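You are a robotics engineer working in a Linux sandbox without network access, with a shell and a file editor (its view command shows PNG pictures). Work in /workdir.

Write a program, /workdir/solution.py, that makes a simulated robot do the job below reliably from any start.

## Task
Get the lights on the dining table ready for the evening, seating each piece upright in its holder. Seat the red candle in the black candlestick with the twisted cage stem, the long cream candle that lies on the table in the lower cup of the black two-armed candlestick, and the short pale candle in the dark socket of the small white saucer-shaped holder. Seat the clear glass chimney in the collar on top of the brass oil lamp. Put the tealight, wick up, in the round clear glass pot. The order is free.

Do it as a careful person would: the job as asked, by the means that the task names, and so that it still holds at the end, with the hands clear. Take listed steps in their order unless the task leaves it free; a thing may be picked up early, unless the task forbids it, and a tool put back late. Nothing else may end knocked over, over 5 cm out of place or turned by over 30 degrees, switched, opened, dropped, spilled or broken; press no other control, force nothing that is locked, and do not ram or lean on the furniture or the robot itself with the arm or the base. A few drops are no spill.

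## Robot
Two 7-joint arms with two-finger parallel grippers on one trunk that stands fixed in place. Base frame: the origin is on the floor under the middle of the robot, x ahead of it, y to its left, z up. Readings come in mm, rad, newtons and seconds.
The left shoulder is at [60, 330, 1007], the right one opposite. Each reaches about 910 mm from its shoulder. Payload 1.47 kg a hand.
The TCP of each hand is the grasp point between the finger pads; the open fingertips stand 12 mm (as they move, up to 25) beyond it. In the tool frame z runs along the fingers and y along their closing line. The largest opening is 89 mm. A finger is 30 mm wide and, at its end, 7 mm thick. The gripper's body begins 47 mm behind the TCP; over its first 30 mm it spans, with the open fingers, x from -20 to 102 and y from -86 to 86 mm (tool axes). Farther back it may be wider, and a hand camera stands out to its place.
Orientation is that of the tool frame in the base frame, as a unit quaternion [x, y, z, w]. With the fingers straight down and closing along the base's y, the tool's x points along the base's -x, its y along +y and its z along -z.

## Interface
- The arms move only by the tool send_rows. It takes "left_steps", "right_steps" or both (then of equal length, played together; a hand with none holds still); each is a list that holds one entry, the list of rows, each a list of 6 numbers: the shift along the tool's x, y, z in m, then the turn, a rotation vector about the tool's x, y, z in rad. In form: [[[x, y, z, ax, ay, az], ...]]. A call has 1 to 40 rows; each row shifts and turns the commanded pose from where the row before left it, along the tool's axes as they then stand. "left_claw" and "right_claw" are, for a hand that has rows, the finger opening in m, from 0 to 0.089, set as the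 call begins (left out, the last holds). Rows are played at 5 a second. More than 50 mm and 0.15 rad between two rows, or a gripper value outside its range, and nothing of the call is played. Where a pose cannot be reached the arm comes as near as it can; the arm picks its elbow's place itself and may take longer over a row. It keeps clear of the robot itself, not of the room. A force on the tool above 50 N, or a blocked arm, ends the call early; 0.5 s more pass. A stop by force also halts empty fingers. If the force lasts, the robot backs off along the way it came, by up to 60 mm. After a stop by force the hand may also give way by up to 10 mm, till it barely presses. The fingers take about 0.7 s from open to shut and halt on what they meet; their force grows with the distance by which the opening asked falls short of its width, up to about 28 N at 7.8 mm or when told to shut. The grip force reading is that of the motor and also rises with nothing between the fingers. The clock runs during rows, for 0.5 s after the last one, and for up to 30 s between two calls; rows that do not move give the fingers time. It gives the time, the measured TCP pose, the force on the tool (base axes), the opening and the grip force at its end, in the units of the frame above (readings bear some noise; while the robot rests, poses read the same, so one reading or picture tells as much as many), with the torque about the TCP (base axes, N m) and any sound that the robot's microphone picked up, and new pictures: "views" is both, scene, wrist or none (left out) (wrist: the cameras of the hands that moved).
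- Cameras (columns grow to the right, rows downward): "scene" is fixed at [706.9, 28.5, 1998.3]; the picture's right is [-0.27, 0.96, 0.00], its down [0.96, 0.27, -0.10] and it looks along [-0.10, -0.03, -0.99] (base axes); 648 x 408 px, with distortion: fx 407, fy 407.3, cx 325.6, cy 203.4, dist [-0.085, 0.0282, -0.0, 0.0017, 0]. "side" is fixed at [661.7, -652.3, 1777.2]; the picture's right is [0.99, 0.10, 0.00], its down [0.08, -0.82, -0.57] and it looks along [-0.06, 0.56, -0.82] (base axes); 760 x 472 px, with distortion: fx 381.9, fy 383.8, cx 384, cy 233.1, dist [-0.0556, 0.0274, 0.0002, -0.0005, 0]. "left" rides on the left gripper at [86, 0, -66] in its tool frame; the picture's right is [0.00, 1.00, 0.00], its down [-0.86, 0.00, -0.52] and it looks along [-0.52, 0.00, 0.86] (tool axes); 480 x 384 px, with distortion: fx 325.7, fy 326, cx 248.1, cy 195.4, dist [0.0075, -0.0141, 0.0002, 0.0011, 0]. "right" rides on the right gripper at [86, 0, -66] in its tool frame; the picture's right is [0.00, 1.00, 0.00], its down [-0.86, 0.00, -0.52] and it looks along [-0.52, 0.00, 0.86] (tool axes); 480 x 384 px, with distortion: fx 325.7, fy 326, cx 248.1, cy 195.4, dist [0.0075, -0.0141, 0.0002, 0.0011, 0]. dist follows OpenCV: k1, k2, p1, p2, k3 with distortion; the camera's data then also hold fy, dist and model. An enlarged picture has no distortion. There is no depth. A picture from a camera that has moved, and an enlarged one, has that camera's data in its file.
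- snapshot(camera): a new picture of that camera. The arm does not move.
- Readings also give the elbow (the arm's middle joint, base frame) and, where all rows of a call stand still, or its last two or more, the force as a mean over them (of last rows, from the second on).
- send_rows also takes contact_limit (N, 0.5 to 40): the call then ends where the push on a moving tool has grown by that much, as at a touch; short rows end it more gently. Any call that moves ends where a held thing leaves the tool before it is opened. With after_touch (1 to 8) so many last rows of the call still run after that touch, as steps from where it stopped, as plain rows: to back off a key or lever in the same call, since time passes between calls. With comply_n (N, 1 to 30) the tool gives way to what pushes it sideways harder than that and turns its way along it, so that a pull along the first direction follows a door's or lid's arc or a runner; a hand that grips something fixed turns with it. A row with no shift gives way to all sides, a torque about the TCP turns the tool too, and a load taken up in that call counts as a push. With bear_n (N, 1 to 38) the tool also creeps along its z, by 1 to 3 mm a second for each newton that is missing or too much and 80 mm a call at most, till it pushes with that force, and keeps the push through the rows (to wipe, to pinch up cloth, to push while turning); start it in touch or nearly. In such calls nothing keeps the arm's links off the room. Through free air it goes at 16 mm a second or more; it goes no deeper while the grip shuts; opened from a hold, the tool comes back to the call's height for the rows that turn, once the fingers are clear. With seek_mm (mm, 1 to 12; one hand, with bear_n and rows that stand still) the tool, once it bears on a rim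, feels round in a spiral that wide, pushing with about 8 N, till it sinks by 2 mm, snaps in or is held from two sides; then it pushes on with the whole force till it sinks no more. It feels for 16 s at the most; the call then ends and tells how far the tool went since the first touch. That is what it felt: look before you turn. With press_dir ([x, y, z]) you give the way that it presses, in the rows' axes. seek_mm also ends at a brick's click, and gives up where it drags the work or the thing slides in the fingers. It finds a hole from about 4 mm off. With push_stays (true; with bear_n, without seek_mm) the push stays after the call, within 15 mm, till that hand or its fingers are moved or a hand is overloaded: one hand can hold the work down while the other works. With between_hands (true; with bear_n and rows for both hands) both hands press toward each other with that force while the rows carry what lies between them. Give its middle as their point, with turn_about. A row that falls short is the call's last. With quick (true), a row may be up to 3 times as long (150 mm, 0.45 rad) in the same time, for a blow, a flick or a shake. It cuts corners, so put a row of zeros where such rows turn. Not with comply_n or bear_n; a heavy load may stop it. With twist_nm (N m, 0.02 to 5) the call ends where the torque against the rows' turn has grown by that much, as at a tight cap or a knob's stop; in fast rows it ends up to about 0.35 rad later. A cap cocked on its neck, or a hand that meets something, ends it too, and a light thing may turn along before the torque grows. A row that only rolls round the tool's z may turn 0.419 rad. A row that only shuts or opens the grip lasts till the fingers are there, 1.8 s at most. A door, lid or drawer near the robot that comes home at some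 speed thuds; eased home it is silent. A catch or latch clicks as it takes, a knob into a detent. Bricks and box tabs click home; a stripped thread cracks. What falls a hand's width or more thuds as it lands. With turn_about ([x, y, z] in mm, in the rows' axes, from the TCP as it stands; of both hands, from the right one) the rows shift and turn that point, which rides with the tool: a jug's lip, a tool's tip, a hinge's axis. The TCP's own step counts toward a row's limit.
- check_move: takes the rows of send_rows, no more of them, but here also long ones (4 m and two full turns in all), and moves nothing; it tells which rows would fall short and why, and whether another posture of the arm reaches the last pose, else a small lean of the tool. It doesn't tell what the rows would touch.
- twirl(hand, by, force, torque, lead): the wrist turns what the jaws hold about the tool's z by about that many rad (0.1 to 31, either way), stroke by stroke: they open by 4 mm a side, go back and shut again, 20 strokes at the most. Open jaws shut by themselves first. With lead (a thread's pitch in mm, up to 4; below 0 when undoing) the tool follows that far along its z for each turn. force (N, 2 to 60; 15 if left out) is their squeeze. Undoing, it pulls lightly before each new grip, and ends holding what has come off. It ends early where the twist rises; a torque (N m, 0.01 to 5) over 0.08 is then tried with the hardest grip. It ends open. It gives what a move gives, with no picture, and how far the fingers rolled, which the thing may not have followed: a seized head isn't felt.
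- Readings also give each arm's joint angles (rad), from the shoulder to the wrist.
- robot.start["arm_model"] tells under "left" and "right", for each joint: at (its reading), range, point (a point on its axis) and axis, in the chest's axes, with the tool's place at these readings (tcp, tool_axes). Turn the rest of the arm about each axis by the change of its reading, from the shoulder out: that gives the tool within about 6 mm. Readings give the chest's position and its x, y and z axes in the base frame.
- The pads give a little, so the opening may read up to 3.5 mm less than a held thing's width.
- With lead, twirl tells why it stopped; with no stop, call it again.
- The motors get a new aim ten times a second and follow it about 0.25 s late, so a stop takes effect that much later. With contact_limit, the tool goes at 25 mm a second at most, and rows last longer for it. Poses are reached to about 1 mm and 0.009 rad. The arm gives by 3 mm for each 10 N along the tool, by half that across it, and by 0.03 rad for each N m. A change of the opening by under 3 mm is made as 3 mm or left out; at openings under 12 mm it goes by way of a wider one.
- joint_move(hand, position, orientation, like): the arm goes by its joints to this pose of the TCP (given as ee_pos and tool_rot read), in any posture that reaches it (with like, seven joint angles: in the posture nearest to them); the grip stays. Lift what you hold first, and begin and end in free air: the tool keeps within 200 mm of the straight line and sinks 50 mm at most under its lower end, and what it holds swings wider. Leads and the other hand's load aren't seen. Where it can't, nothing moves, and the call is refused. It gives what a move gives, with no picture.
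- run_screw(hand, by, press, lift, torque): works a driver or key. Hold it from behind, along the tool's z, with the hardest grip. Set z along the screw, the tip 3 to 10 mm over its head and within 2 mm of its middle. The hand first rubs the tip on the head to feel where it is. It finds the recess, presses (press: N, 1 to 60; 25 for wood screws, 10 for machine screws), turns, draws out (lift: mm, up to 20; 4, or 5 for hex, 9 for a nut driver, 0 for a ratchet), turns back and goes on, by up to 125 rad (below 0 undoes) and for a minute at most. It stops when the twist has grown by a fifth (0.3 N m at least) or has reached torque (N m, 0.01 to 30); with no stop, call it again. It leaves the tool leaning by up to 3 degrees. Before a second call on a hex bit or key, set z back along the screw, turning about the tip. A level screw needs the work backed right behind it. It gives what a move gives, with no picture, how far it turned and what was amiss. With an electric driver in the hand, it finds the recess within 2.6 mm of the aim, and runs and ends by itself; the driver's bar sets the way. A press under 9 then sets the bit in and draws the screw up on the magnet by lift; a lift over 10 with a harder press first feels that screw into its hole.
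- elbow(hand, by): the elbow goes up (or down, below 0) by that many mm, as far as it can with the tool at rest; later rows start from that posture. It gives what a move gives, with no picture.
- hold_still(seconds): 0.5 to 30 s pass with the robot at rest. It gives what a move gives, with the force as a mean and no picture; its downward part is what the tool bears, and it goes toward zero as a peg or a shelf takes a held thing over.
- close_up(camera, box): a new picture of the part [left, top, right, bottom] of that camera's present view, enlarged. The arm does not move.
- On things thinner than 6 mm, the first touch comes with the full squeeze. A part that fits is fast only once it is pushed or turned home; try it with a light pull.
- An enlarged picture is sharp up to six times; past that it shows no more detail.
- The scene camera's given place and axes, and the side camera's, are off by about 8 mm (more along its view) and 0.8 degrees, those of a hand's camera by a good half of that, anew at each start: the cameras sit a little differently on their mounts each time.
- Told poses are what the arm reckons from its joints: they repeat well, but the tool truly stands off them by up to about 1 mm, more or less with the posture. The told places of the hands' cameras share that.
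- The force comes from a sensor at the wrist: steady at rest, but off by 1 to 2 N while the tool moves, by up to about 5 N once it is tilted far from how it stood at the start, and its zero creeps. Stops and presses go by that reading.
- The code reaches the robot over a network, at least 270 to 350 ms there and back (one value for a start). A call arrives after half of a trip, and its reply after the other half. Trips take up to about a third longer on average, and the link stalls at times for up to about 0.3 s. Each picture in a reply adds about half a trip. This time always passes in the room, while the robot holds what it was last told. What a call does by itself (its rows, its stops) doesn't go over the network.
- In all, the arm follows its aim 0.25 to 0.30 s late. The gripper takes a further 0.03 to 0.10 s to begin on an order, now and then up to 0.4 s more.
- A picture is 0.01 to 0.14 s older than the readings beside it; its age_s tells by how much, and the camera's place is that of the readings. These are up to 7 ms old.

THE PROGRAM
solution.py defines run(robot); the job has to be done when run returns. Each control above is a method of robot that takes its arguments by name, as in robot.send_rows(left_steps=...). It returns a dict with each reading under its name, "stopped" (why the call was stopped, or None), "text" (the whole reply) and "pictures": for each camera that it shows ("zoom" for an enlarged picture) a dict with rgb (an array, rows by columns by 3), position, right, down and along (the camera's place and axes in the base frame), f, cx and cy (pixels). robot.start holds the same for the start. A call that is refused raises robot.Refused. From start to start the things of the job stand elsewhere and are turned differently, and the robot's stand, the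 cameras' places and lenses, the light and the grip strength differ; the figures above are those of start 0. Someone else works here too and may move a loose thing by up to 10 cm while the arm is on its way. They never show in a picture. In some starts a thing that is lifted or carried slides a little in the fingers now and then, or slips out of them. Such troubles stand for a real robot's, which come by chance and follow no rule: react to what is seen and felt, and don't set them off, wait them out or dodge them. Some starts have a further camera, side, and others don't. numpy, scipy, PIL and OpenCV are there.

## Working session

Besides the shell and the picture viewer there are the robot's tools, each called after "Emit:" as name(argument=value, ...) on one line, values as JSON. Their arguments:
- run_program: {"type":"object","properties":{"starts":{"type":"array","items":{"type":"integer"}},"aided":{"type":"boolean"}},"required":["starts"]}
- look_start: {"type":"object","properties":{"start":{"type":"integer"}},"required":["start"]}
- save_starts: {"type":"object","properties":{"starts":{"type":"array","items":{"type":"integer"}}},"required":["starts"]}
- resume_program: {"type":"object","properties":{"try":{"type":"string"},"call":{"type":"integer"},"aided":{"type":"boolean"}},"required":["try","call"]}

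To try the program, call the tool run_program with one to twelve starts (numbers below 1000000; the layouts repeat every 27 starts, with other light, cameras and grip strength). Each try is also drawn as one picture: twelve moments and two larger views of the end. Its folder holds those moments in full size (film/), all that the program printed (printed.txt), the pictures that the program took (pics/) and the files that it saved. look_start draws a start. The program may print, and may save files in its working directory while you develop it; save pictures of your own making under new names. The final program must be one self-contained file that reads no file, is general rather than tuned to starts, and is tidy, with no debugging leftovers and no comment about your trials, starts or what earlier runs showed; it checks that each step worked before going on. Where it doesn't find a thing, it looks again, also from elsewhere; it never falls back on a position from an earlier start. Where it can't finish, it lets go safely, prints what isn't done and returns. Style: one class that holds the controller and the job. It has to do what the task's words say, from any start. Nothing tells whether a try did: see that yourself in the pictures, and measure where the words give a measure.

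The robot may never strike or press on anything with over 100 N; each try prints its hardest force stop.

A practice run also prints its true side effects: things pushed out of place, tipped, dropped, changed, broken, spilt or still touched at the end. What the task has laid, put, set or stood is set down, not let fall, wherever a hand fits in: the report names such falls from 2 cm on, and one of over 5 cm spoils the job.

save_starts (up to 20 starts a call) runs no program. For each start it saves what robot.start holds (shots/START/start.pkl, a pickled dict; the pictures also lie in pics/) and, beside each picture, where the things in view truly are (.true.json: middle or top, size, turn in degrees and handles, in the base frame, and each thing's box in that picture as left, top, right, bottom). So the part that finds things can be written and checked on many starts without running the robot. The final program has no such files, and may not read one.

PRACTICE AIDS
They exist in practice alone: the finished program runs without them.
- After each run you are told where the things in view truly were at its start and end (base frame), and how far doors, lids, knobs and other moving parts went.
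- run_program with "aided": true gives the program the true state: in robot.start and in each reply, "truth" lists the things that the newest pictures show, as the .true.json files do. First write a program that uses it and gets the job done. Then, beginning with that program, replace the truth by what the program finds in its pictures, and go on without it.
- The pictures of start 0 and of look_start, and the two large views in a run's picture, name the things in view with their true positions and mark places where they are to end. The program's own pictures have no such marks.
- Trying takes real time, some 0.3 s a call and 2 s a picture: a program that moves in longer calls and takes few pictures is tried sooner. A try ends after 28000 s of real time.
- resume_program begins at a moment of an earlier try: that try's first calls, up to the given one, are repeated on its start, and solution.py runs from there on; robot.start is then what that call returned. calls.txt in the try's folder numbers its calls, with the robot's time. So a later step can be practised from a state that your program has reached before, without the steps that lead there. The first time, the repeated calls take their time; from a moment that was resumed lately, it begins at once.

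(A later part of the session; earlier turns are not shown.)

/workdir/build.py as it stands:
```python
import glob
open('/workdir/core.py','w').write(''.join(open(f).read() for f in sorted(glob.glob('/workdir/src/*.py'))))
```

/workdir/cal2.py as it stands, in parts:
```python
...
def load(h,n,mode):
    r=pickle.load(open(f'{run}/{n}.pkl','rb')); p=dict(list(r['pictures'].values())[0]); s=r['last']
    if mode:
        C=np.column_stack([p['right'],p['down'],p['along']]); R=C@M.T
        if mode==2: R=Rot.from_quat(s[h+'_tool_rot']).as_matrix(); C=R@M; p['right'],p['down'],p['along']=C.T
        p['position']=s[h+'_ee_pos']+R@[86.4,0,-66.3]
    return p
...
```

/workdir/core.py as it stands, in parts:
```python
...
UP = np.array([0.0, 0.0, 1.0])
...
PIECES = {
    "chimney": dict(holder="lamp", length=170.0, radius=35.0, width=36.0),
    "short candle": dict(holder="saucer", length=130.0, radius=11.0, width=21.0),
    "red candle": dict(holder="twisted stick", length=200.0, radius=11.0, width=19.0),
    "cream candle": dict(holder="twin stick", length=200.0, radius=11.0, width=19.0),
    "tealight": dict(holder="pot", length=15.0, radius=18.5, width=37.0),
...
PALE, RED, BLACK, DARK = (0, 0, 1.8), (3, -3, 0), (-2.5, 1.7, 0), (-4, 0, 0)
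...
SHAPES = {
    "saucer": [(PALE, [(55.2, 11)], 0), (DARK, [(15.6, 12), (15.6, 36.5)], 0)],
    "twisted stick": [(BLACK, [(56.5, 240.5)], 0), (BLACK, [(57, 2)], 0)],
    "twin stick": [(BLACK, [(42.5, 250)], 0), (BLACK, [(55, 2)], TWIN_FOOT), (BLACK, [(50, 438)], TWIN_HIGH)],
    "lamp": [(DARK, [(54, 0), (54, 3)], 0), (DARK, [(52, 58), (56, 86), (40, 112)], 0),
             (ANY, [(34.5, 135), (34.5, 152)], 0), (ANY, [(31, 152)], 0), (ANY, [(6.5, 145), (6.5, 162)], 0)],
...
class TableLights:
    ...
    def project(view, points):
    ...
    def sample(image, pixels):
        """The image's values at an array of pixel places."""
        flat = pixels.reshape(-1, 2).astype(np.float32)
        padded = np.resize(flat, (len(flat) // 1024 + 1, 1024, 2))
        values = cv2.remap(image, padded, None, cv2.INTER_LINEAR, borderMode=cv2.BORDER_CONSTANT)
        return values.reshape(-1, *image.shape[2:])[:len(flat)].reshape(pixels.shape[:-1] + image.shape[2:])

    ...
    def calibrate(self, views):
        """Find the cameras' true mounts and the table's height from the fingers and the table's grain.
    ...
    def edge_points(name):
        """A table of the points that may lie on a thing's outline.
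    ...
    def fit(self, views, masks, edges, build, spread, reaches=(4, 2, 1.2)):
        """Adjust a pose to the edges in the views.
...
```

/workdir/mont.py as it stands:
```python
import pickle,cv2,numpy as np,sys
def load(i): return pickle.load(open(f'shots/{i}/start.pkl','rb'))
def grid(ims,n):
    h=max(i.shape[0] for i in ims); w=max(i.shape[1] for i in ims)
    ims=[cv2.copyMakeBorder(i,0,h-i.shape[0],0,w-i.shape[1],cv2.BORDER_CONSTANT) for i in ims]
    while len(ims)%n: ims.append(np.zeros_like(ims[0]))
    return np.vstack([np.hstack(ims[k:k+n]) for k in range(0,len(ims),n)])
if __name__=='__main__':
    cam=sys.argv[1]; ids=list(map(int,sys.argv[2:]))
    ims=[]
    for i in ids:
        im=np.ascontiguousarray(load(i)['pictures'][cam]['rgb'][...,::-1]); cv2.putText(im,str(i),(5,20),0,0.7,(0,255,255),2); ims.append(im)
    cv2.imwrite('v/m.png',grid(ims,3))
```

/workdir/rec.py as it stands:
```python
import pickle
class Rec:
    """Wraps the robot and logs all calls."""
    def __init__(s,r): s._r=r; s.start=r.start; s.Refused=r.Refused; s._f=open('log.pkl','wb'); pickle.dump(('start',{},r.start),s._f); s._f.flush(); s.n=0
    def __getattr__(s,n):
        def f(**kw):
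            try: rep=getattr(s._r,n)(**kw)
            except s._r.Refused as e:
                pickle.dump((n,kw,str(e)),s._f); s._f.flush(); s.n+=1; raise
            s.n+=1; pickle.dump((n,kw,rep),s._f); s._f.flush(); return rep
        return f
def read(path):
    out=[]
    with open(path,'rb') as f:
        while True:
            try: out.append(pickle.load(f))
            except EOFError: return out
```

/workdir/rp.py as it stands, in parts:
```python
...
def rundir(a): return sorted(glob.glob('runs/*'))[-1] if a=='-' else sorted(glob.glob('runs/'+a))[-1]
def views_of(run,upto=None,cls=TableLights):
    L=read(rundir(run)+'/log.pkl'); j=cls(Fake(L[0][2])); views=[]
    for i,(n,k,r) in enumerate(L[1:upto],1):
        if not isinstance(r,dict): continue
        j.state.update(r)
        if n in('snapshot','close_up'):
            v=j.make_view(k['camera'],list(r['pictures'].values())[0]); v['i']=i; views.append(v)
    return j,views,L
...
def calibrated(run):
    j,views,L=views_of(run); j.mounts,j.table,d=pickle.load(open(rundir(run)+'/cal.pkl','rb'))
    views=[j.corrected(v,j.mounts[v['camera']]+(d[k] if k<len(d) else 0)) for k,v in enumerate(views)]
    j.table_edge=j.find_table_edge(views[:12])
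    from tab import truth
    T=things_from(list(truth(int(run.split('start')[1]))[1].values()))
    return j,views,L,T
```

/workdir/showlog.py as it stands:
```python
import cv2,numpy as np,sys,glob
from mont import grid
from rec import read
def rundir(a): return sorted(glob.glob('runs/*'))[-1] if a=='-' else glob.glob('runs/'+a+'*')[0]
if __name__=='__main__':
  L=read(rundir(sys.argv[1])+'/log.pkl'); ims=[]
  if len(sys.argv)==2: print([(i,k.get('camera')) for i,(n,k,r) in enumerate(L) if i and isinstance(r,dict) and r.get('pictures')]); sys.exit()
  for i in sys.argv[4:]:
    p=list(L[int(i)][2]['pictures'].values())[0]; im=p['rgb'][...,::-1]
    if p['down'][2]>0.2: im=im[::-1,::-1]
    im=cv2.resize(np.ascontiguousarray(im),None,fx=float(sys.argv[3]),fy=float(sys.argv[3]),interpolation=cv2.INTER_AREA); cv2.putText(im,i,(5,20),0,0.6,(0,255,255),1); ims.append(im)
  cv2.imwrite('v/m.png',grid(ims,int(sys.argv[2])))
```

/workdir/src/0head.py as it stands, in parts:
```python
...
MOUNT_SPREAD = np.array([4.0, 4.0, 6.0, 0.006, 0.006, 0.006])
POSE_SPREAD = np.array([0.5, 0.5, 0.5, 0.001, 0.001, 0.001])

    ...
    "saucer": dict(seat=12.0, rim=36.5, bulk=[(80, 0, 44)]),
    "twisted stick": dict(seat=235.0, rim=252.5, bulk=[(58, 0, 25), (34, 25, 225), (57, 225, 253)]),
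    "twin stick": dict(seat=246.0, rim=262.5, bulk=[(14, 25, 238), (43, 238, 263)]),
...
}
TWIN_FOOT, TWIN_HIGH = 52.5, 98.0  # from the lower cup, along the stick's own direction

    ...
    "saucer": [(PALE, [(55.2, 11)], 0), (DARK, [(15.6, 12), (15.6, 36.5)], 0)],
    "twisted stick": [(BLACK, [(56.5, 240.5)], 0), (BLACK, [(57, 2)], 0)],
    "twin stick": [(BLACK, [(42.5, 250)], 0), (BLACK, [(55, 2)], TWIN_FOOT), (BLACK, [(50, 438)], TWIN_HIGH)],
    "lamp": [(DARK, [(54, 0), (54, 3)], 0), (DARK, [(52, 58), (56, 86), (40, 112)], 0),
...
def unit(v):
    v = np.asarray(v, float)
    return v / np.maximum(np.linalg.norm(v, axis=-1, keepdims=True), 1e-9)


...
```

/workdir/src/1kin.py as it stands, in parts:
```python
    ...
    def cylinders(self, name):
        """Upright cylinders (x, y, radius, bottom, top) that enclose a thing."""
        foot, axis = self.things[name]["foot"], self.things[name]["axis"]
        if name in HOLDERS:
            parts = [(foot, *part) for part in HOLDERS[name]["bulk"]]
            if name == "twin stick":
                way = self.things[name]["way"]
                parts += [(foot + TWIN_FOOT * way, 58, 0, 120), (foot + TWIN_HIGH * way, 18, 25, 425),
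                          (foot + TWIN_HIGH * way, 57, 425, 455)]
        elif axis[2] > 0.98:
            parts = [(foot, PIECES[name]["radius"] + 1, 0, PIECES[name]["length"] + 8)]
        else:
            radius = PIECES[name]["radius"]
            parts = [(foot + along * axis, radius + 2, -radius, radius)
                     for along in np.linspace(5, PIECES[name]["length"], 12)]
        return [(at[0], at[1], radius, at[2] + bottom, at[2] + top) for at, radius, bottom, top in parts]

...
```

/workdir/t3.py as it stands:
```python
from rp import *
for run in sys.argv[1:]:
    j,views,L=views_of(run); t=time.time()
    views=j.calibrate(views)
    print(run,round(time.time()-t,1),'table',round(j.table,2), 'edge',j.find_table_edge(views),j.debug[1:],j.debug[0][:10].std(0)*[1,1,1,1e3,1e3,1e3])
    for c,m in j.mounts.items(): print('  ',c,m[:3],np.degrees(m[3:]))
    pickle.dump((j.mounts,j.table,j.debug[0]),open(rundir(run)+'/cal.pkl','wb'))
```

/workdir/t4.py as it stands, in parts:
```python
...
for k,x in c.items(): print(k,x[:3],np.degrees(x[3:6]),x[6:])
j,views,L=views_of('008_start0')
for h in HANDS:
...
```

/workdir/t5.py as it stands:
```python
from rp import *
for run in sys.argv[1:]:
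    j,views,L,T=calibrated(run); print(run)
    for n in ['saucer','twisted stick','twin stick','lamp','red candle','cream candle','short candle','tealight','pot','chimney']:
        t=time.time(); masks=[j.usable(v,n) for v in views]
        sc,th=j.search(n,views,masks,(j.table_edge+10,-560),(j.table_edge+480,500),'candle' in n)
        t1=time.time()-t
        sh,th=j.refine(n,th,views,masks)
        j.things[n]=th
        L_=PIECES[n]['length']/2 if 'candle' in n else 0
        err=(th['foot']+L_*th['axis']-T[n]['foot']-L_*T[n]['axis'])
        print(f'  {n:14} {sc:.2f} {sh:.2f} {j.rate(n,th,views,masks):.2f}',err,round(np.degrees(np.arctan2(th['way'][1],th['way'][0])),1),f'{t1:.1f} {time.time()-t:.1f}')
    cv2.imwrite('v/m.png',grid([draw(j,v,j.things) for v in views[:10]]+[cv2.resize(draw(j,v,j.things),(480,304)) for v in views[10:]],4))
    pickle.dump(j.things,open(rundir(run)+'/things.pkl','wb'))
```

View /workdir/v/m.png

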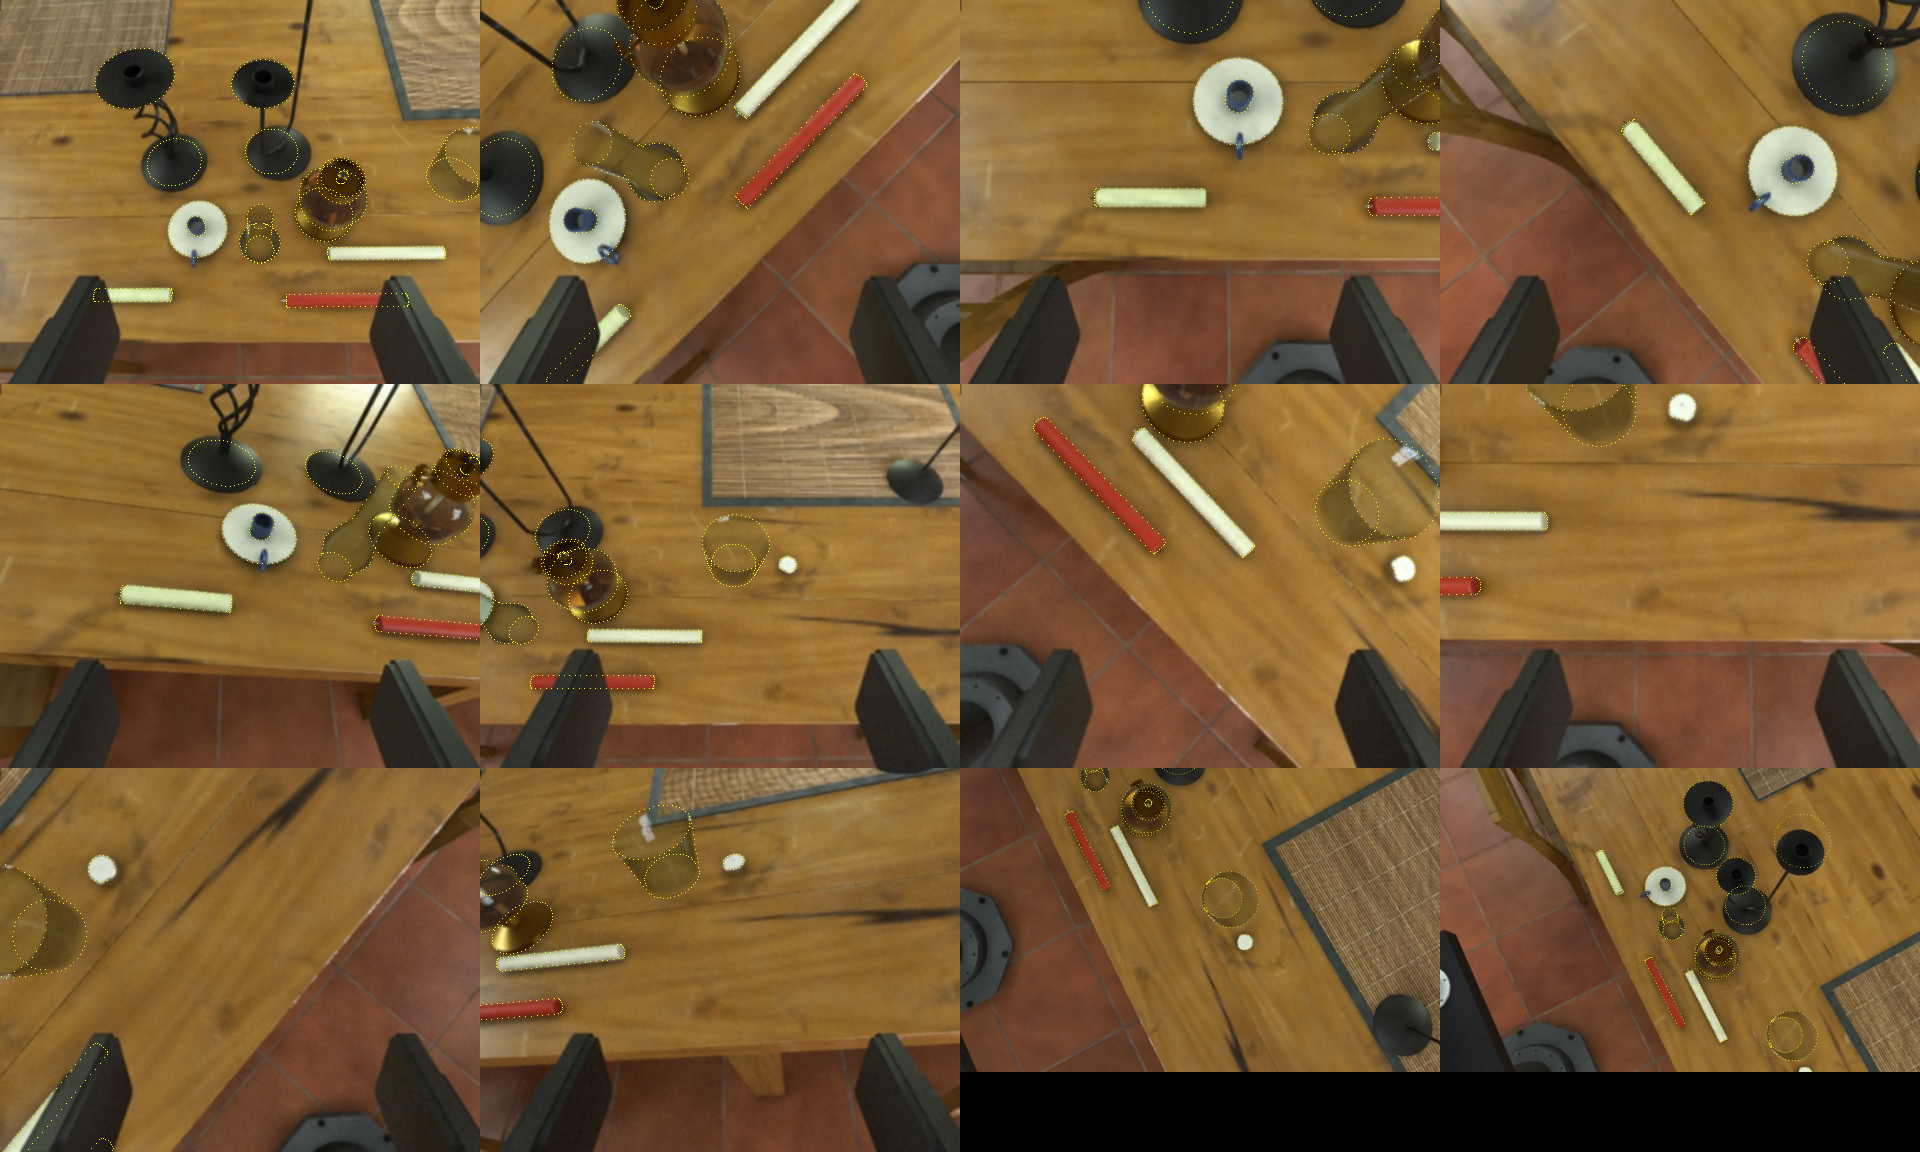

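```bash
cd /workdir && python3 t5.py 008_start0 008_start1 009_start{2,4,5,6,7} > v/t5.txt; cat v/t5.txt; cat > t6.py <<'EOF'
from rp import *
import core
def ringfit(j,views,c,r,col=BLACK,sp=(8,8,6,6),reaches=(12,8,4,2,1.2)):
    core.SHAPES['tmp']=[(col,[(r,0)],0)]; e=j.edge_points('tmp'); masks=[1-v['hidden'].astype(np.float32) for v in views]
    x,sh=j.fit(views,masks,e,lambda x:(c+x[:3],UP,UP,x[3]),sp,reaches)
    return c+x[:3],r+x[3],sh
for run in ['008_start0','008_start1']+['009_start%d'%k for k in range(2,8)]:
    j,views,L,T=calibrated(run); F=pickle.load(open(rundir(run)+'/things.pkl','rb')); print(run)
    for lab,n,off,r,sp in (('tw base','twisted stick',(0,0,2),71,(8,8,1,6)),('tw dish','twisted stick',(0,0,240),56.5,(8,8,6,6)),('2 base','twin stick',(50,-30,2),72,(8,8,1,6)),('2 low','twin stick',(0,0,250),42.5,(8,8,6,6)),('2 high','twin stick',(74,-63,438),45,(20,20,1,8))):
        c,r,sh=ringfit(j,views,F[n]['foot']+off,r,sp=sp); print('   ',lab,c-F[n]['foot'],round(r,2),round(sh,2))
EOF
python3 t6.py
```

```text
008_start0
  saucer         0.98 0.83 0.98 [ 1.35  0.43 -1.56] 0.0 2.1 2.2
  twisted stick  0.24 0.14 0.23 [-8.3  -8.9  -1.56] 0.0 1.7 1.8
  twin stick     0.34 0.23 0.35 [ 2.17  0.5  -1.56] -28.5 2.0 2.1
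  lamp           0.57 0.36 0.56 [ 1.12  0.21 -1.56] 0.0 6.2 6.3
  red candle     0.95 0.69 0.95 [ 1.11 -0.07 -1.56] 89.9 4.7 4.8
  cream candle   1.00 0.80 1.00 [ 1.15 -0.3  -1.56] 90.0 4.3 4.4
  short candle   0.99 0.68 0.99 [ 1.14  0.32 -1.56] 90.1 4.0 4.0
  tealight       0.98 0.61 0.97 [ 1.01 -0.27 -1.56] 0.0 0.5 0.5
  pot            0.71 0.52 0.69 [ 2.05  0.01 -1.56] 0.0 3.9 4.0
  chimney        0.63 0.56 0.64 [ 1.12  0.43 -1.56] 0.0 2.9 3.0
008_start1
  saucer         0.99 0.84 0.98 [ 1.26 -0.32 -0.57] 0.0 2.0 2.1
  twisted stick  0.27 0.14 0.27 [ -6.08 -11.92  -0.57] 0.0 1.7 1.8
  twin stick     0.32 0.24 0.33 [ 1.43 -0.77 -0.57] -27.5 2.6 2.7
  lamp           0.58 0.38 0.59 [ 0.95 -0.07 -0.57] 0.0 7.2 7.3
  red candle     0.93 0.69 0.93 [ 1.31  0.35 -0.57] 90.0 4.5 4.6
  cream candle   0.99 0.77 0.99 [ 1.22  0.28 -0.57] 90.0 4.4 4.5
  short candle   1.00 0.77 0.98 [ 1.26 -0.12 -0.57] 90.0 4.0 4.0
  tealight       0.96 0.61 0.98 [ 1.27 -0.11 -0.57] 0.0 0.4 0.5
  pot            0.69 0.56 0.68 [ 1.   -0.07 -0.57] 0.0 3.8 3.8
  chimney        0.66 0.54 0.66 [ 1.13 -0.29 -0.57] 0.0 2.8 2.8
009_start2
  saucer         0.99 0.84 0.99 [ 1.32 -0.9  -1.24] 0.0 2.0 2.1
  twisted stick  0.26 0.15 0.26 [ -5.66 -12.77  -1.24] 0.0 1.6 1.7
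  twin stick     0.30 0.23 0.31 [ 1.53 -1.15 -1.24] -27.7 2.6 2.7
  lamp           0.60 0.40 0.60 [ 0.75 -0.72 -1.24] 0.0 7.4 7.5
  red candle     0.97 0.68 0.97 [ 0.99 -1.59 -1.24] 90.0 4.7 4.7
  cream candle   1.00 0.84 1.00 [ 0.88 -0.83 -1.24] 89.9 4.6 4.6
  short candle   0.98 0.70 0.96 [ 1.36 -0.58 -1.24] 89.9 3.9 4.0
  tealight       0.98 0.69 0.98 [ 0.87 -0.49 -1.24] 0.0 0.5 0.5
  pot            0.69 0.55 0.69 [ 0.75 -0.67 -1.24] 0.0 3.7 3.8
  chimney        0.62 0.58 0.61 [ 1.2  -0.82 -1.24] 0.0 2.9 3.0
009_start4
  saucer         0.98 0.84 0.98 [ 1.51  2.89 -2.98] 0.0 1.8 1.8
  twisted stick  0.24 0.17 0.24 [-5.05 -8.17 -2.98] 0.0 1.5 1.5
  twin stick     0.33 0.19 0.32 [ 2.5   3.55 -2.98] -28.4 2.2 2.2
  lamp           0.57 0.36 0.57 [ 2.43  2.32 -2.98] 0.0 6.2 6.3
  red candle     0.98 0.74 0.99 [ 2.11  1.44 -2.98] 90.3 4.3 4.3
  cream candle   0.99 0.75 0.99 [ 2.71  1.28 -2.98] 90.2 4.0 4.0
  short candle   0.98 0.71 0.99 [ 0.55  2.07 -2.98] 90.3 3.8 3.8
  tealight       0.95 0.52 0.93 [ 4.67  0.8  -2.98] 0.0 0.4 0.5
  pot            0.69 0.49 0.69 [ 4.08  1.95 -2.98] 0.0 3.4 3.4
  chimney        0.57 0.56 0.57 [ 1.93  2.17 -2.98] 0.0 2.7 2.7
009_start5
  saucer         0.98 0.86 0.98 [ 0.53  0.09 -0.69] 0.0 1.9 2.0
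  twisted stick  0.25 0.13 0.25 [ -8.52 -10.12  -0.69] 0.0 1.7 1.7
  twin stick     0.29 0.12 0.30 [-0.15  3.9  -0.69] -34.0 2.3 2.4
  lamp           0.58 0.41 0.58 [ 0.39  0.54 -0.69] 0.0 6.3 6.4
  red candle     0.96 0.65 0.97 [ 0.92  0.63 -0.69] 90.0 4.6 4.6
  cream candle   0.99 0.73 0.99 [ 0.87 -0.39 -0.69] 90.0 4.4 4.4
  short candle   0.99 0.73 0.96 [ 0.41 -0.02 -0.69] 90.0 4.0 4.1
  tealight       0.99 0.60 0.99 [ 0.85  0.79 -0.69] 0.0 0.5 0.5
  pot            0.69 0.60 0.69 [ 1.19  0.88 -0.69] 0.0 3.7 3.7
  chimney        0.57 0.54 0.54 [ 0.69 -0.14 -0.69] 0.0 2.7 2.8
009_start6
  saucer         0.98 0.87 0.98 [ 0.87  0.24 -1.53] 0.0 1.9 2.0
  twisted stick  0.25 0.14 0.25 [ -6.75 -11.05  -1.53] 0.0 1.6 1.7
  twin stick     0.32 0.22 0.32 [ 1.53 -0.02 -1.53] -25.2 2.7 2.8
  lamp           0.61 0.39 0.61 [ 0.61  0.13 -1.53] 0.0 7.9 8.0
  red candle     0.97 0.69 0.97 [ 0.96 -0.04 -1.53] 90.0 4.9 4.9
  cream candle   0.99 0.77 1.00 [ 1.01  0.01 -1.53] 90.0 4.5 4.5
  short candle   0.99 0.72 0.98 [ 0.59  0.4  -1.53] 90.1 3.7 3.7
  tealight       0.99 0.61 0.98 [ 1.03  0.33 -1.53] 0.0 0.4 0.5
  pot            0.69 0.59 0.68 [ 1.43  0.11 -1.53] 0.0 3.3 3.3
  chimney        0.61 0.57 0.59 [ 0.6   0.14 -1.53] 0.0 2.2 2.3
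009_start7
  saucer         0.98 0.89 0.98 [ 1.14  0.3  -1.29] 0.0 1.5 1.5
  twisted stick  0.25 0.15 0.25 [ -6.83 -10.94  -1.29] 0.0 1.3 1.3
  twin stick     0.32 0.20 0.33 [ 1.81  0.11 -1.29] -27.6 2.3 2.3
  lamp           0.59 0.39 0.58 [ 0.82  0.08 -1.29] 0.0 6.8 6.9
  red candle     0.96 0.67 0.97 [ 0.9  -0.45 -1.29] 90.0 4.6 4.6
  cream candle   1.00 0.84 1.00 [ 0.95 -0.44 -1.29] 90.0 4.2 4.2
  short candle   0.98 0.71 0.95 [ 0.87  0.57 -1.29] 90.0 3.9 3.9
  tealight       0.99 0.61 0.99 [ 0.68 -0.31 -1.29] 0.0 0.5 0.5
  pot            0.65 0.54 0.65 [ 1.46 -0.48 -1.29] 0.0 3.6 3.7
  chimney        0.64 0.62 0.64 [ 1.46  0.04 -1.29] 0.0 2.6 2.6
008_start0
    tw base [9.87 9.44 1.45] 69.82 0.69
    tw dish [ 10.2    9.94 240.44] 56.41 0.6
    2 base [ 45.49 -38.05   1.26] 67.78 0.59
    2 low [ -0.06  -0.1  250.43] 42.63 0.65
    2 high [ 73.82 -59.7  438.  ] 42.51 0.91
008_start1
    tw base [ 7.73 11.68  1.28] 69.99 0.7
    tw dish [  0.74   2.27 247.97] 60.05 0.16
    2 base [ 45.72 -37.47   1.57] 67.9 0.63
    2 low [ -0.2    0.1  250.86] 42.6 0.68
    2 high [ 72.86 -60.28 438.  ] 42.64 0.88
009_start2
    tw base [ 6.99 11.76  1.56] 69.88 0.74
    tw dish [  7.23  11.64 240.3 ] 56.53 0.66
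    2 base [ 45.4  -37.61   1.61] 67.89 0.57
    2 low [ -0.15  -0.1  250.76] 42.64 0.66
    2 high [ 73.23 -60.37 438.  ] 42.56 0.87
009_start3
    tw base [-1.22 -0.1   1.31] 69.99 0.76
    tw dish [  0.17   0.16 240.04] 56.52 0.74
    2 base [ 44.35 -38.12   1.07] 67.82 0.63
    2 low [ -0.08   0.01 250.35] 42.49 0.8
    2 high [ 74.06 -60.3  438.  ] 42.59 0.87
009_start4
    tw base [ 6.7  12.05  1.74] 70.18 0.71
    tw dish [  6.5   12.21 242.12] 56.76 0.69
    2 base [ 46.53 -38.2    1.3 ] 68.18 0.56
    2 low [ -0.17  -0.36 252.29] 42.86 0.63
    2 high [ 73.51 -59.7  438.  ] 42.94 0.63
009_start5
    tw base [ 8.96 10.42  1.16] 69.87 0.68
    tw dish [  8.7   10.37 240.51] 56.35 0.7
    2 base [ 46.81 -41.23   1.12] 67.89 0.63
    2 low [  0.83  -3.81 250.59] 42.53 0.5
    2 high [ 73.83 -63.67 438.  ] 42.55 0.83
009_start6
    tw base [ 7.7  11.53  1.48] 69.89 0.67
    tw dish [  7.73  11.48 240.85] 56.41 0.61
    2 base [ 45.55 -37.55   1.44] 67.87 0.62
    2 low [ -0.09  -0.06 250.64] 42.63 0.63
    2 high [ 73.21 -60.   438.  ] 42.48 0.84
009_start7
    tw base [ 8.06 11.41  1.59] 70.14 0.75
    tw dish [  7.7   11.21 241.57] 56.7 0.74
    2 base [ 45.55 -37.76   1.29] 68.1 0.63
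    2 low [ -0.6   -0.23 251.54] 42.8 0.61
    2 high [ 72.96 -60.22 438.  ] 42.8 0.88
```

```bash
cd /workdir && python3 - <<'EOF'
s=open('src/0head.py').read()
s=s.replace('TWIN_FOOT, TWIN_HIGH = 52.5, 98.0','TWIN_FOOT, TWIN_HIGH = 59.1, 94.9')
s=s.replace('(BLACK, [(57, 2)], 0)]','(BLACK, [(70, 1.5)], 0)]').replace('(BLACK, [(55, 2)], TWIN_FOOT), (BLACK, [(50, 438)], TWIN_HIGH)]','(BLACK, [(68, 1.5)], TWIN_FOOT), (BLACK, [(42.5, 438)], TWIN_HIGH)]')
s=s.replace('bulk=[(58, 0, 25), (34','bulk=[(71, 0, 25), (34')
open('src/0head.py','w').write(s)
s=open('src/1kin.py').read()
s=s.replace('''parts += [(foot + TWIN_FOOT * way, 58, 0, 120), (foot + TWIN_HIGH * way, 18, 25, 425),
                          (foot + TWIN_HIGH * way, 57, 425, 455)]''','''parts += [(foot + TWIN_FOOT * way, 69, 0, 100), (foot + TWIN_HIGH * way, 18, 25, 425),
                          (foot + TWIN_HIGH * way, 44, 425, 455)]''')
open('src/1kin.py','w').write(s)
EOF
python3 build.py; cat > t7.py <<'EOF'
from rp import *
class J(TableLights):
    def grain_misfit(s,views,matches,mounts,table):
        e,sl=super().grain_misfit(views,matches,mounts,table); s.last=(matches,e); return e,sl
for run in sys.argv[1:]:
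    j,views,L=views_of(run,cls=J); views=j.calibrate(views)
    m,e=j.last; e=np.linalg.norm(e.reshape(-1,2),axis=1); print(run,j.table)
    N=np.zeros((12,12),int); E=np.zeros((12,12))
    for a in range(12):
        for b in range(12):
            k=(m[0]==a)&(m[1]==b); N[a,b]=k.sum(); E[a,b]=np.median(e[k]) if k.any() else 0
    print(np.hstack([N,(E*100).astype(int)])[:10]); print(j.debug[0][:10]*[1,1,1,1e3,1e3,1e3])
    print([ (c,L[0][2]['pictures'][c]['f'],L[0][2]['pictures'][c]['dist']) for c in ('left','right','scene')])
EOF
python3 t7.py 009_start4 009_start7
```

```text
009_start4 757.0181743547582
[[  0  64  76  45 108  31  27   6   1  22  35 124   0  27  26  22  28  27  24  22  39  18  26  30]
 [  0   0  42  24  38  15  16   5   1   2  12  50   0   0  22  20  22  15  23  33  14  28  25  22]
 [  0   0   0  75  97   3   3   0   0   0   2  85   0   0   0  23  25  39  70   0   0   0  61  21]
 [  0   0   0   0  72   3   2   0   0   0   0  80   0   0   0   0  28  37  60   0   0   0   0  27]
 [  0   0   0   0   0  12   3   0   0   8   7 104   0   0   0   0   0  18  64   0   0  17  32  25]
 [  0   0   0   0   0   0  67  87  60 110 129  59   0   0   0   0   0   0  25  28  29  28  29  33]
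 [  0   0   0   0   0   0   0  51  29  51  75  59   0   0   0   0   0   0   0  27  26  23  28  28]
 [  0   0   0   0   0   0   0   0 106 101 104  33   0   0   0   0   0   0   0   0  26  26  24  27]
 [  0   0   0   0   0   0   0   0   0  75  86  15   0   0   0   0   0   0   0   0   0  19  23  30]
 [  0   0   0   0   0   0   0   0   0   0 133  44   0   0   0   0   0   0   0   0   0   0  26  30]]
[[ 0.26  0.6  -0.64  0.2  -0.7   2.98]
 [-0.71  0.94  0.22 -2.18 -3.6   1.12]
 [-0.2   0.5  -0.28  1.12 -2.82  1.28]
 [ 0.82 -0.1  -0.68  0.74  3.39  3.65]
 [ 1.4   1.68 -0.32 -2.4   4.95  5.96]
 [-0.51  0.51 -0.13 -0.26 -0.75 -1.72]
 [ 0.46 -0.4   0.12 -0.2   0.14 -1.72]
 [-0.13 -0.87  0.17  0.68 -0.01 -1.26]
 [-1.21 -0.06 -0.13  0.48 -0.93 -1.82]
 [ 0.64 -0.1   0.82 -1.32 -0.91 -1.29]]
[('left', 325.7, array([ 0.01, -0.01,  0.  ,  0.  ,  0.  ])), ('right', 325.7, array([ 0.01, -0.01,  0.  ,  0.  ,  0.  ])), ('scene', 394.8, array([-0.09,  0.03, -0.  ,  0.  ,  0.  ]))]
009_start7 758.7080587611598
[[  0  64  64  41  91  25  44   5   0  21  35 112   0  24  30  26  32  30  24  46   0  29  27  25]
 [  0   0  28  20  34  11  27   4   1   2  22  58   0   0  25  22  25  21  26  23  27  18  27  29]
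 [  0   0   0  74  86   1  10   0   0   0   3  87   0   0   0  20  27  26  16   0   0   0  25  20]
 [  0   0   0   0  67   0   1   0   0   0   0  84   0   0   0   0  21   0  18   0   0   0   0  25]
 [  0   0   0   0   0   1   8   0   0   0   7 103   0   0   0   0   0   6  35   0   0   0  22  27]
 [  0   0   0   0   0   0  79  80  66 109 139  36   0   0   0   0   0   0  28  30  24  29  26  27]
 [  0   0   0   0   0   0   0  55  34  69 106  47   0   0   0   0   0   0   0  25  18  23  24  29]
 [  0   0   0   0   0   0   0   0 101 103 109  11   0   0   0   0   0   0   0   0  27  27  25  33]
 [  0   0   0   0   0   0   0   0   0  76  97   1   0   0   0   0   0   0   0   0   0  28  27  48]
 [  0   0   0   0   0   0   0   0   0   0 124  28   0   0   0   0   0   0   0   0   0   0  27  35]]
[[ 0.64 -0.35  0.1  -0.21 -0.77 -0.42]
 [-0.4  -0.12  0.05  0.96 -0.2  -0.58]
 [ 0.35 -0.38 -0.16  0.77 -0.43 -0.72]
 [ 0.52 -0.38 -0.25  0.82  0.51  0.04]
 [-0.08 -0.21  0.26  0.13 -0.94 -0.36]
 [-0.14  0.38  0.13 -1.03  0.19 -0.51]
 [-0.27  0.42 -0.15  0.23 -0.98 -0.85]
 [ 0.02  0.23  0.21 -0.69 -0.51 -0.3 ]
 [-0.43  0.67 -0.2   0.39  1.27 -0.12]
 [ 0.05  0.84 -0.35 -0.73  0.12 -0.07]]
[('left', 325.7, array([ 0.01, -0.01,  0.  ,  0.  ,  0.  ])), ('right', 325.7, array([ 0.01, -0.01,  0.  ,  0.  ,  0.  ])), ('scene', 388.8, array([-0.09,  0.03, -0.  ,  0.  ,  0.  ]))]
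```

```bash
cd /workdir && cat > t7.py <<'EOF'
from rp import *
for run in sys.argv[1:]:
    j,views,L=views_of(run); v=j.calibrate(views[:10])
    print(run,j.table,j.debug[0][:10].std(0)*[1,1,1,1e3,1e3,1e3])
    if len(sys.argv)<4:
        print(j.debug[0][:10]*[1,1,1,1e3,1e3,1e3])
        for k in (29,30): print({a:b for a,b in L[k][2]['pictures']['zoom'].items() if a!='rgb'},L[k][1],L[k][2]['pictures']['zoom']['rgb'].shape)
        print({a:b for a,b in L[0][2]['pictures']['scene'].items() if a!='rgb'})
EOF
python3 t7.py 009_start4;  python3 t7.py 008_start0 008_start1 009_start{2,3,5,6,7}
```

```text
009_start4 757.2037658496729 [0.77 0.64 0.31 1.02 2.16 2.41]
[[-0.33  0.18 -0.5  -0.02 -0.43  2.29]
 [-0.7   0.73  0.09 -1.55 -3.47  0.85]
 [-0.35  0.44 -0.16  0.86 -2.27  1.11]
 [ 0.89 -0.16 -0.5   0.1   2.14  3.27]
 [ 1.47  1.86 -0.21 -1.78  4.83  5.65]
 [-0.54  0.56 -0.05 -0.53 -0.57 -1.9 ]
 [ 0.48 -0.11  0.2  -0.28  0.26 -1.83]
 [ 0.04 -0.47  0.14  1.28 -0.25 -1.08]
 [-1.17 -0.09 -0.24  0.39 -0.74 -1.42]
 [ 0.62 -0.23  0.55 -1.75 -0.8  -1.19]]
{'position': array([ 829.2,   -5.7, 2000. ]), 'right': array([-0.02,  1.  ,  0.  ]), 'down': array([ 0.95,  0.02, -0.31]), 'along': array([-0.31, -0.01, -0.95]), 'f': 830.0, 'cx': 530.3, 'cy': -18.2, 'age_s': 0.049} {'camera': 'scene', 'box': [117, 212, 347, 399]} (411, 648, 3)
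{'position': array([ 829.2,   -5.7, 2000. ]), 'right': array([-0.02,  1.  ,  0.  ]), 'down': array([ 0.95,  0.02, -0.31]), 'along': array([-0.31, -0.01, -0.95]), 'f': 844.5, 'cx': 156.8, 'cy': -25.0, 'age_s': 0.026} {'camera': 'scene', 'box': [285, 215, 517, 400]} (411, 648, 3)
{'position': array([ 829.2,   -5.7, 2000. ]), 'right': array([-0.02,  1.  ,  0.  ]), 'down': array([ 0.95,  0.02, -0.31]), 'along': array([-0.31, -0.01, -0.95]), 'f': 394.8, 'cx': 325.6, 'cy': 203.4, 'fy': 395.0, 'dist': array([-0.09,  0.03, -0.  ,  0.  ,  0.  ]), 'model': 'radial', 'age_s': 0.046}
008_start0 758.7162275693215 [0.45 0.45 0.33 0.68 0.7  0.48]
008_start1 759.3592421447811 [0.44 0.45 0.53 0.62 0.65 0.51]
009_start2 758.9632176761601 [0.38 0.61 0.76 0.94 1.03 0.63]
009_start3 758.236018176857 [0.44 0.29 0.2  0.65 0.61 0.8 ]
009_start5 759.5324289572164 [0.26 0.15 0.31 0.55 0.77 0.61]
009_start6 758.6906892634443 [0.34 0.3  0.34 0.65 0.64 0.43]
009_start7 759.1172806764137 [0.25 0.38 0.26 0.69 0.48 0.45]
```

```bash
cd /workdir && sed -i 's/POSE_SPREAD = np.array(\[0.5, 0.5, 0.5, 0.001, 0.001, 0.001\])/POSE_SPREAD = np.array([0.6, 0.6, 0.6, 0.0015, 0.0015, 0.0015])/' src/0head.py && python3 build.py && python3 showlog.py 007 5 0.75 5 7 11 14 16 34 36 40 43 45 64 66 70 74 76 94 96 100 103 105
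```

```text
(no output)
```

View /workdir/v/m.png

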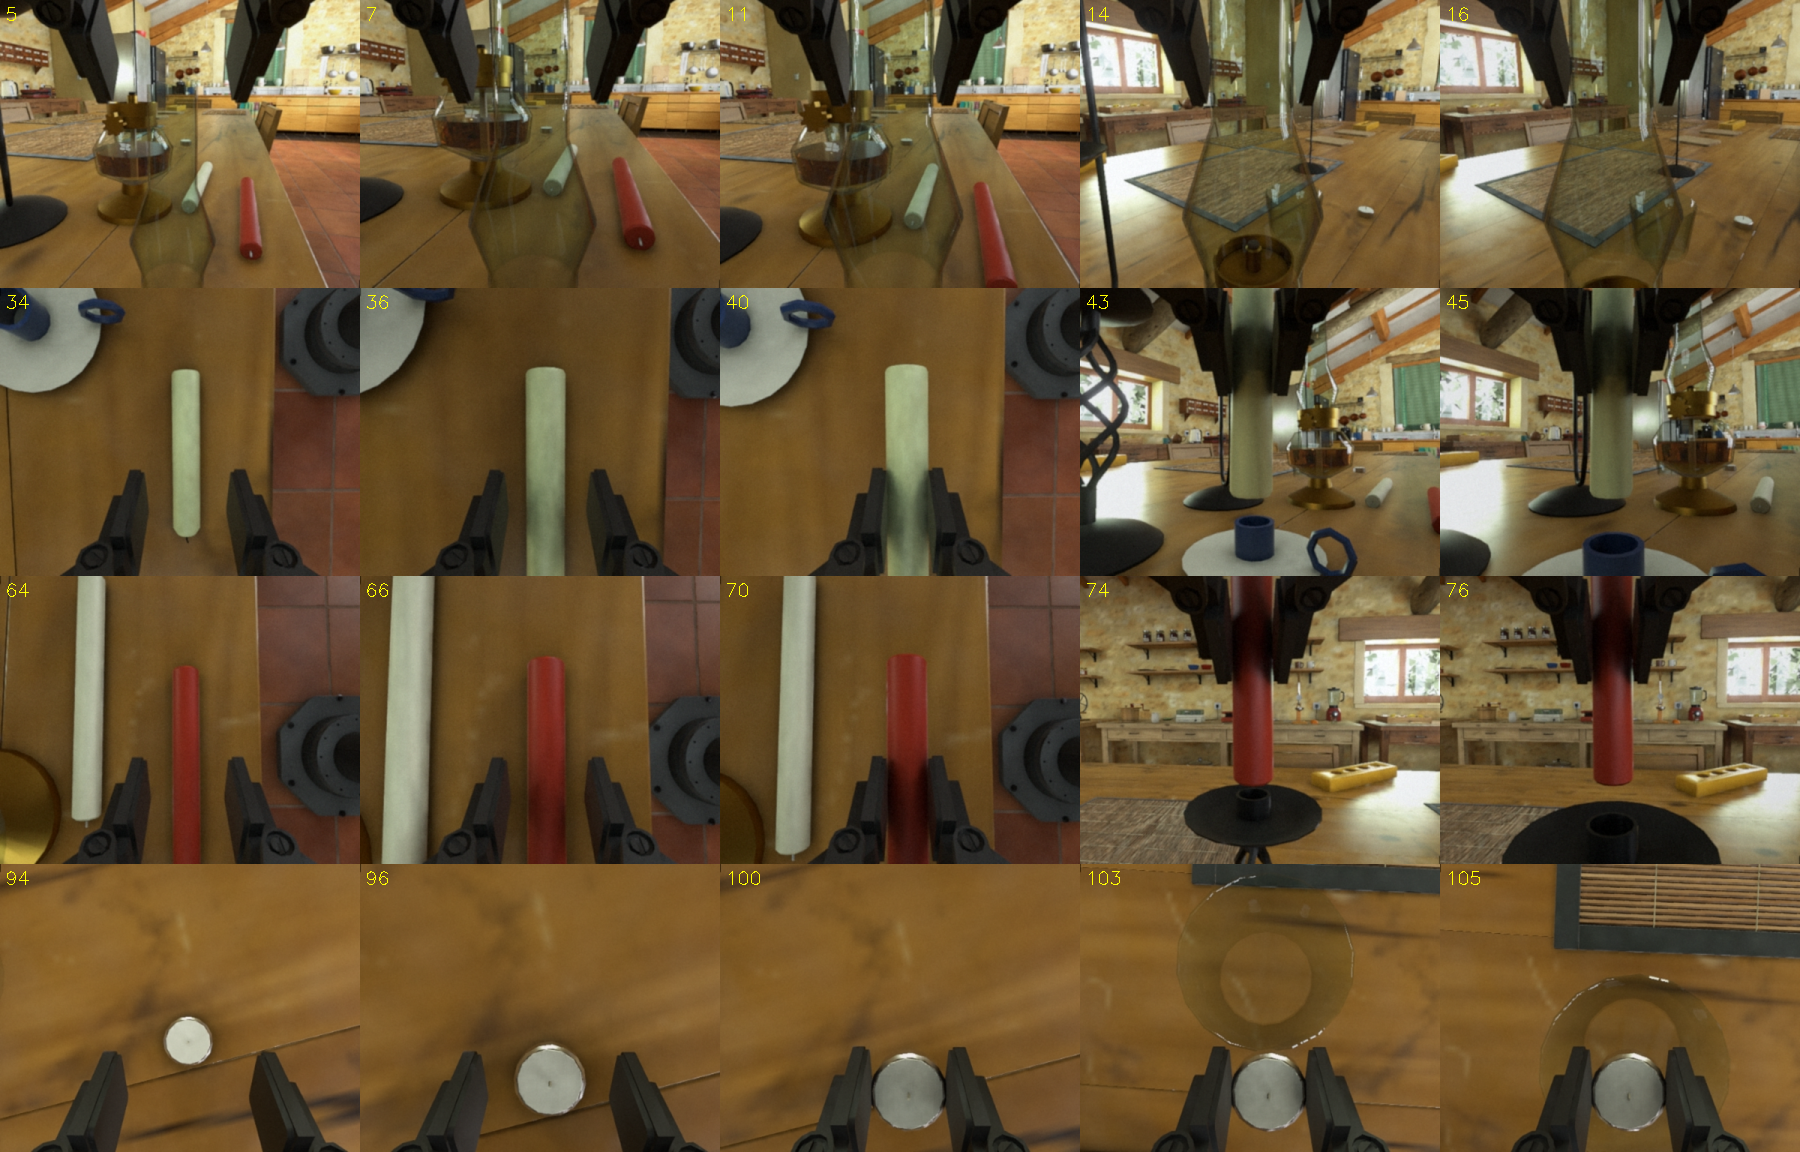

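```bash
cd /workdir && python3 t3.py 008_start0 008_start1 009_start{2,3,4,5,6,7} | grep table; cat > t8.py <<'EOF'
from rp import *
rows=[]
for run in ['008_start0','009_start3','009_start4','009_start7']:
    j,views,L,T=calibrated(run); F=pickle.load(open(rundir(run)+'/things.pkl','rb'))
    for n in ('red candle','cream candle','short candle'):
        t=F[n]; ims=[]
        for v in views:
            a,b=np.meshgrid(np.arange(-14,14,.33),np.arange(-10,16,.33))
            e=t['foot']+PIECES[n]['length']*t['axis']; side=unit(np.cross(t['axis'],v['at']-e))
            P=e+b[...,None]*t['axis']+a[...,None]*side
            im=j.sample(v['rgb'],j.project(v,P))
            ims.append(im[...,::-1].clip(0,255).astype(np.uint8))
        rows.append(np.hstack(ims))
cv2.imwrite('v/m.png',np.vstack(rows))
EOF
python3 t8.py
```

```text
008_start0 8.1 table 758.59 edge 516.0 (2862, np.float64(0.1377282233602587)) [0.57 0.65 0.48 0.96 0.72 0.53]
008_start1 7.6 table 759.52 edge 518.0 (3107, np.float64(0.14220972442437152)) [0.5  0.41 0.74 0.67 0.86 0.49]
009_start2 7.9 table 758.89 edge 516.0 (2864, np.float64(0.1539903409343391)) [0.47 0.69 0.66 1.29 1.59 0.67]
009_start3 7.0 table 758.55 edge 564.0 (2225, np.float64(0.1430727393020917)) [0.43 0.26 0.16 0.82 0.78 1.19]
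009_start4 7.1 table 757.08 edge 518.0 (2776, np.float64(0.1473686592747441)) [0.71 0.66 0.39 1.38 2.69 3.48]
009_start5 7.2 table 759.4 edge 516.0 (2628, np.float64(0.13569139677792583)) [0.33 0.19 0.3  0.67 0.96 0.82]
009_start6 7.1 table 758.56 edge 516.0 (2564, np.float64(0.14546872201364336)) [0.4  0.34 0.28 0.76 0.83 0.47]
009_start7 6.7 table 758.72 edge 516.0 (2701, np.float64(0.137302116895331)) [0.41 0.45 0.19 1.02 0.9  0.28]
```

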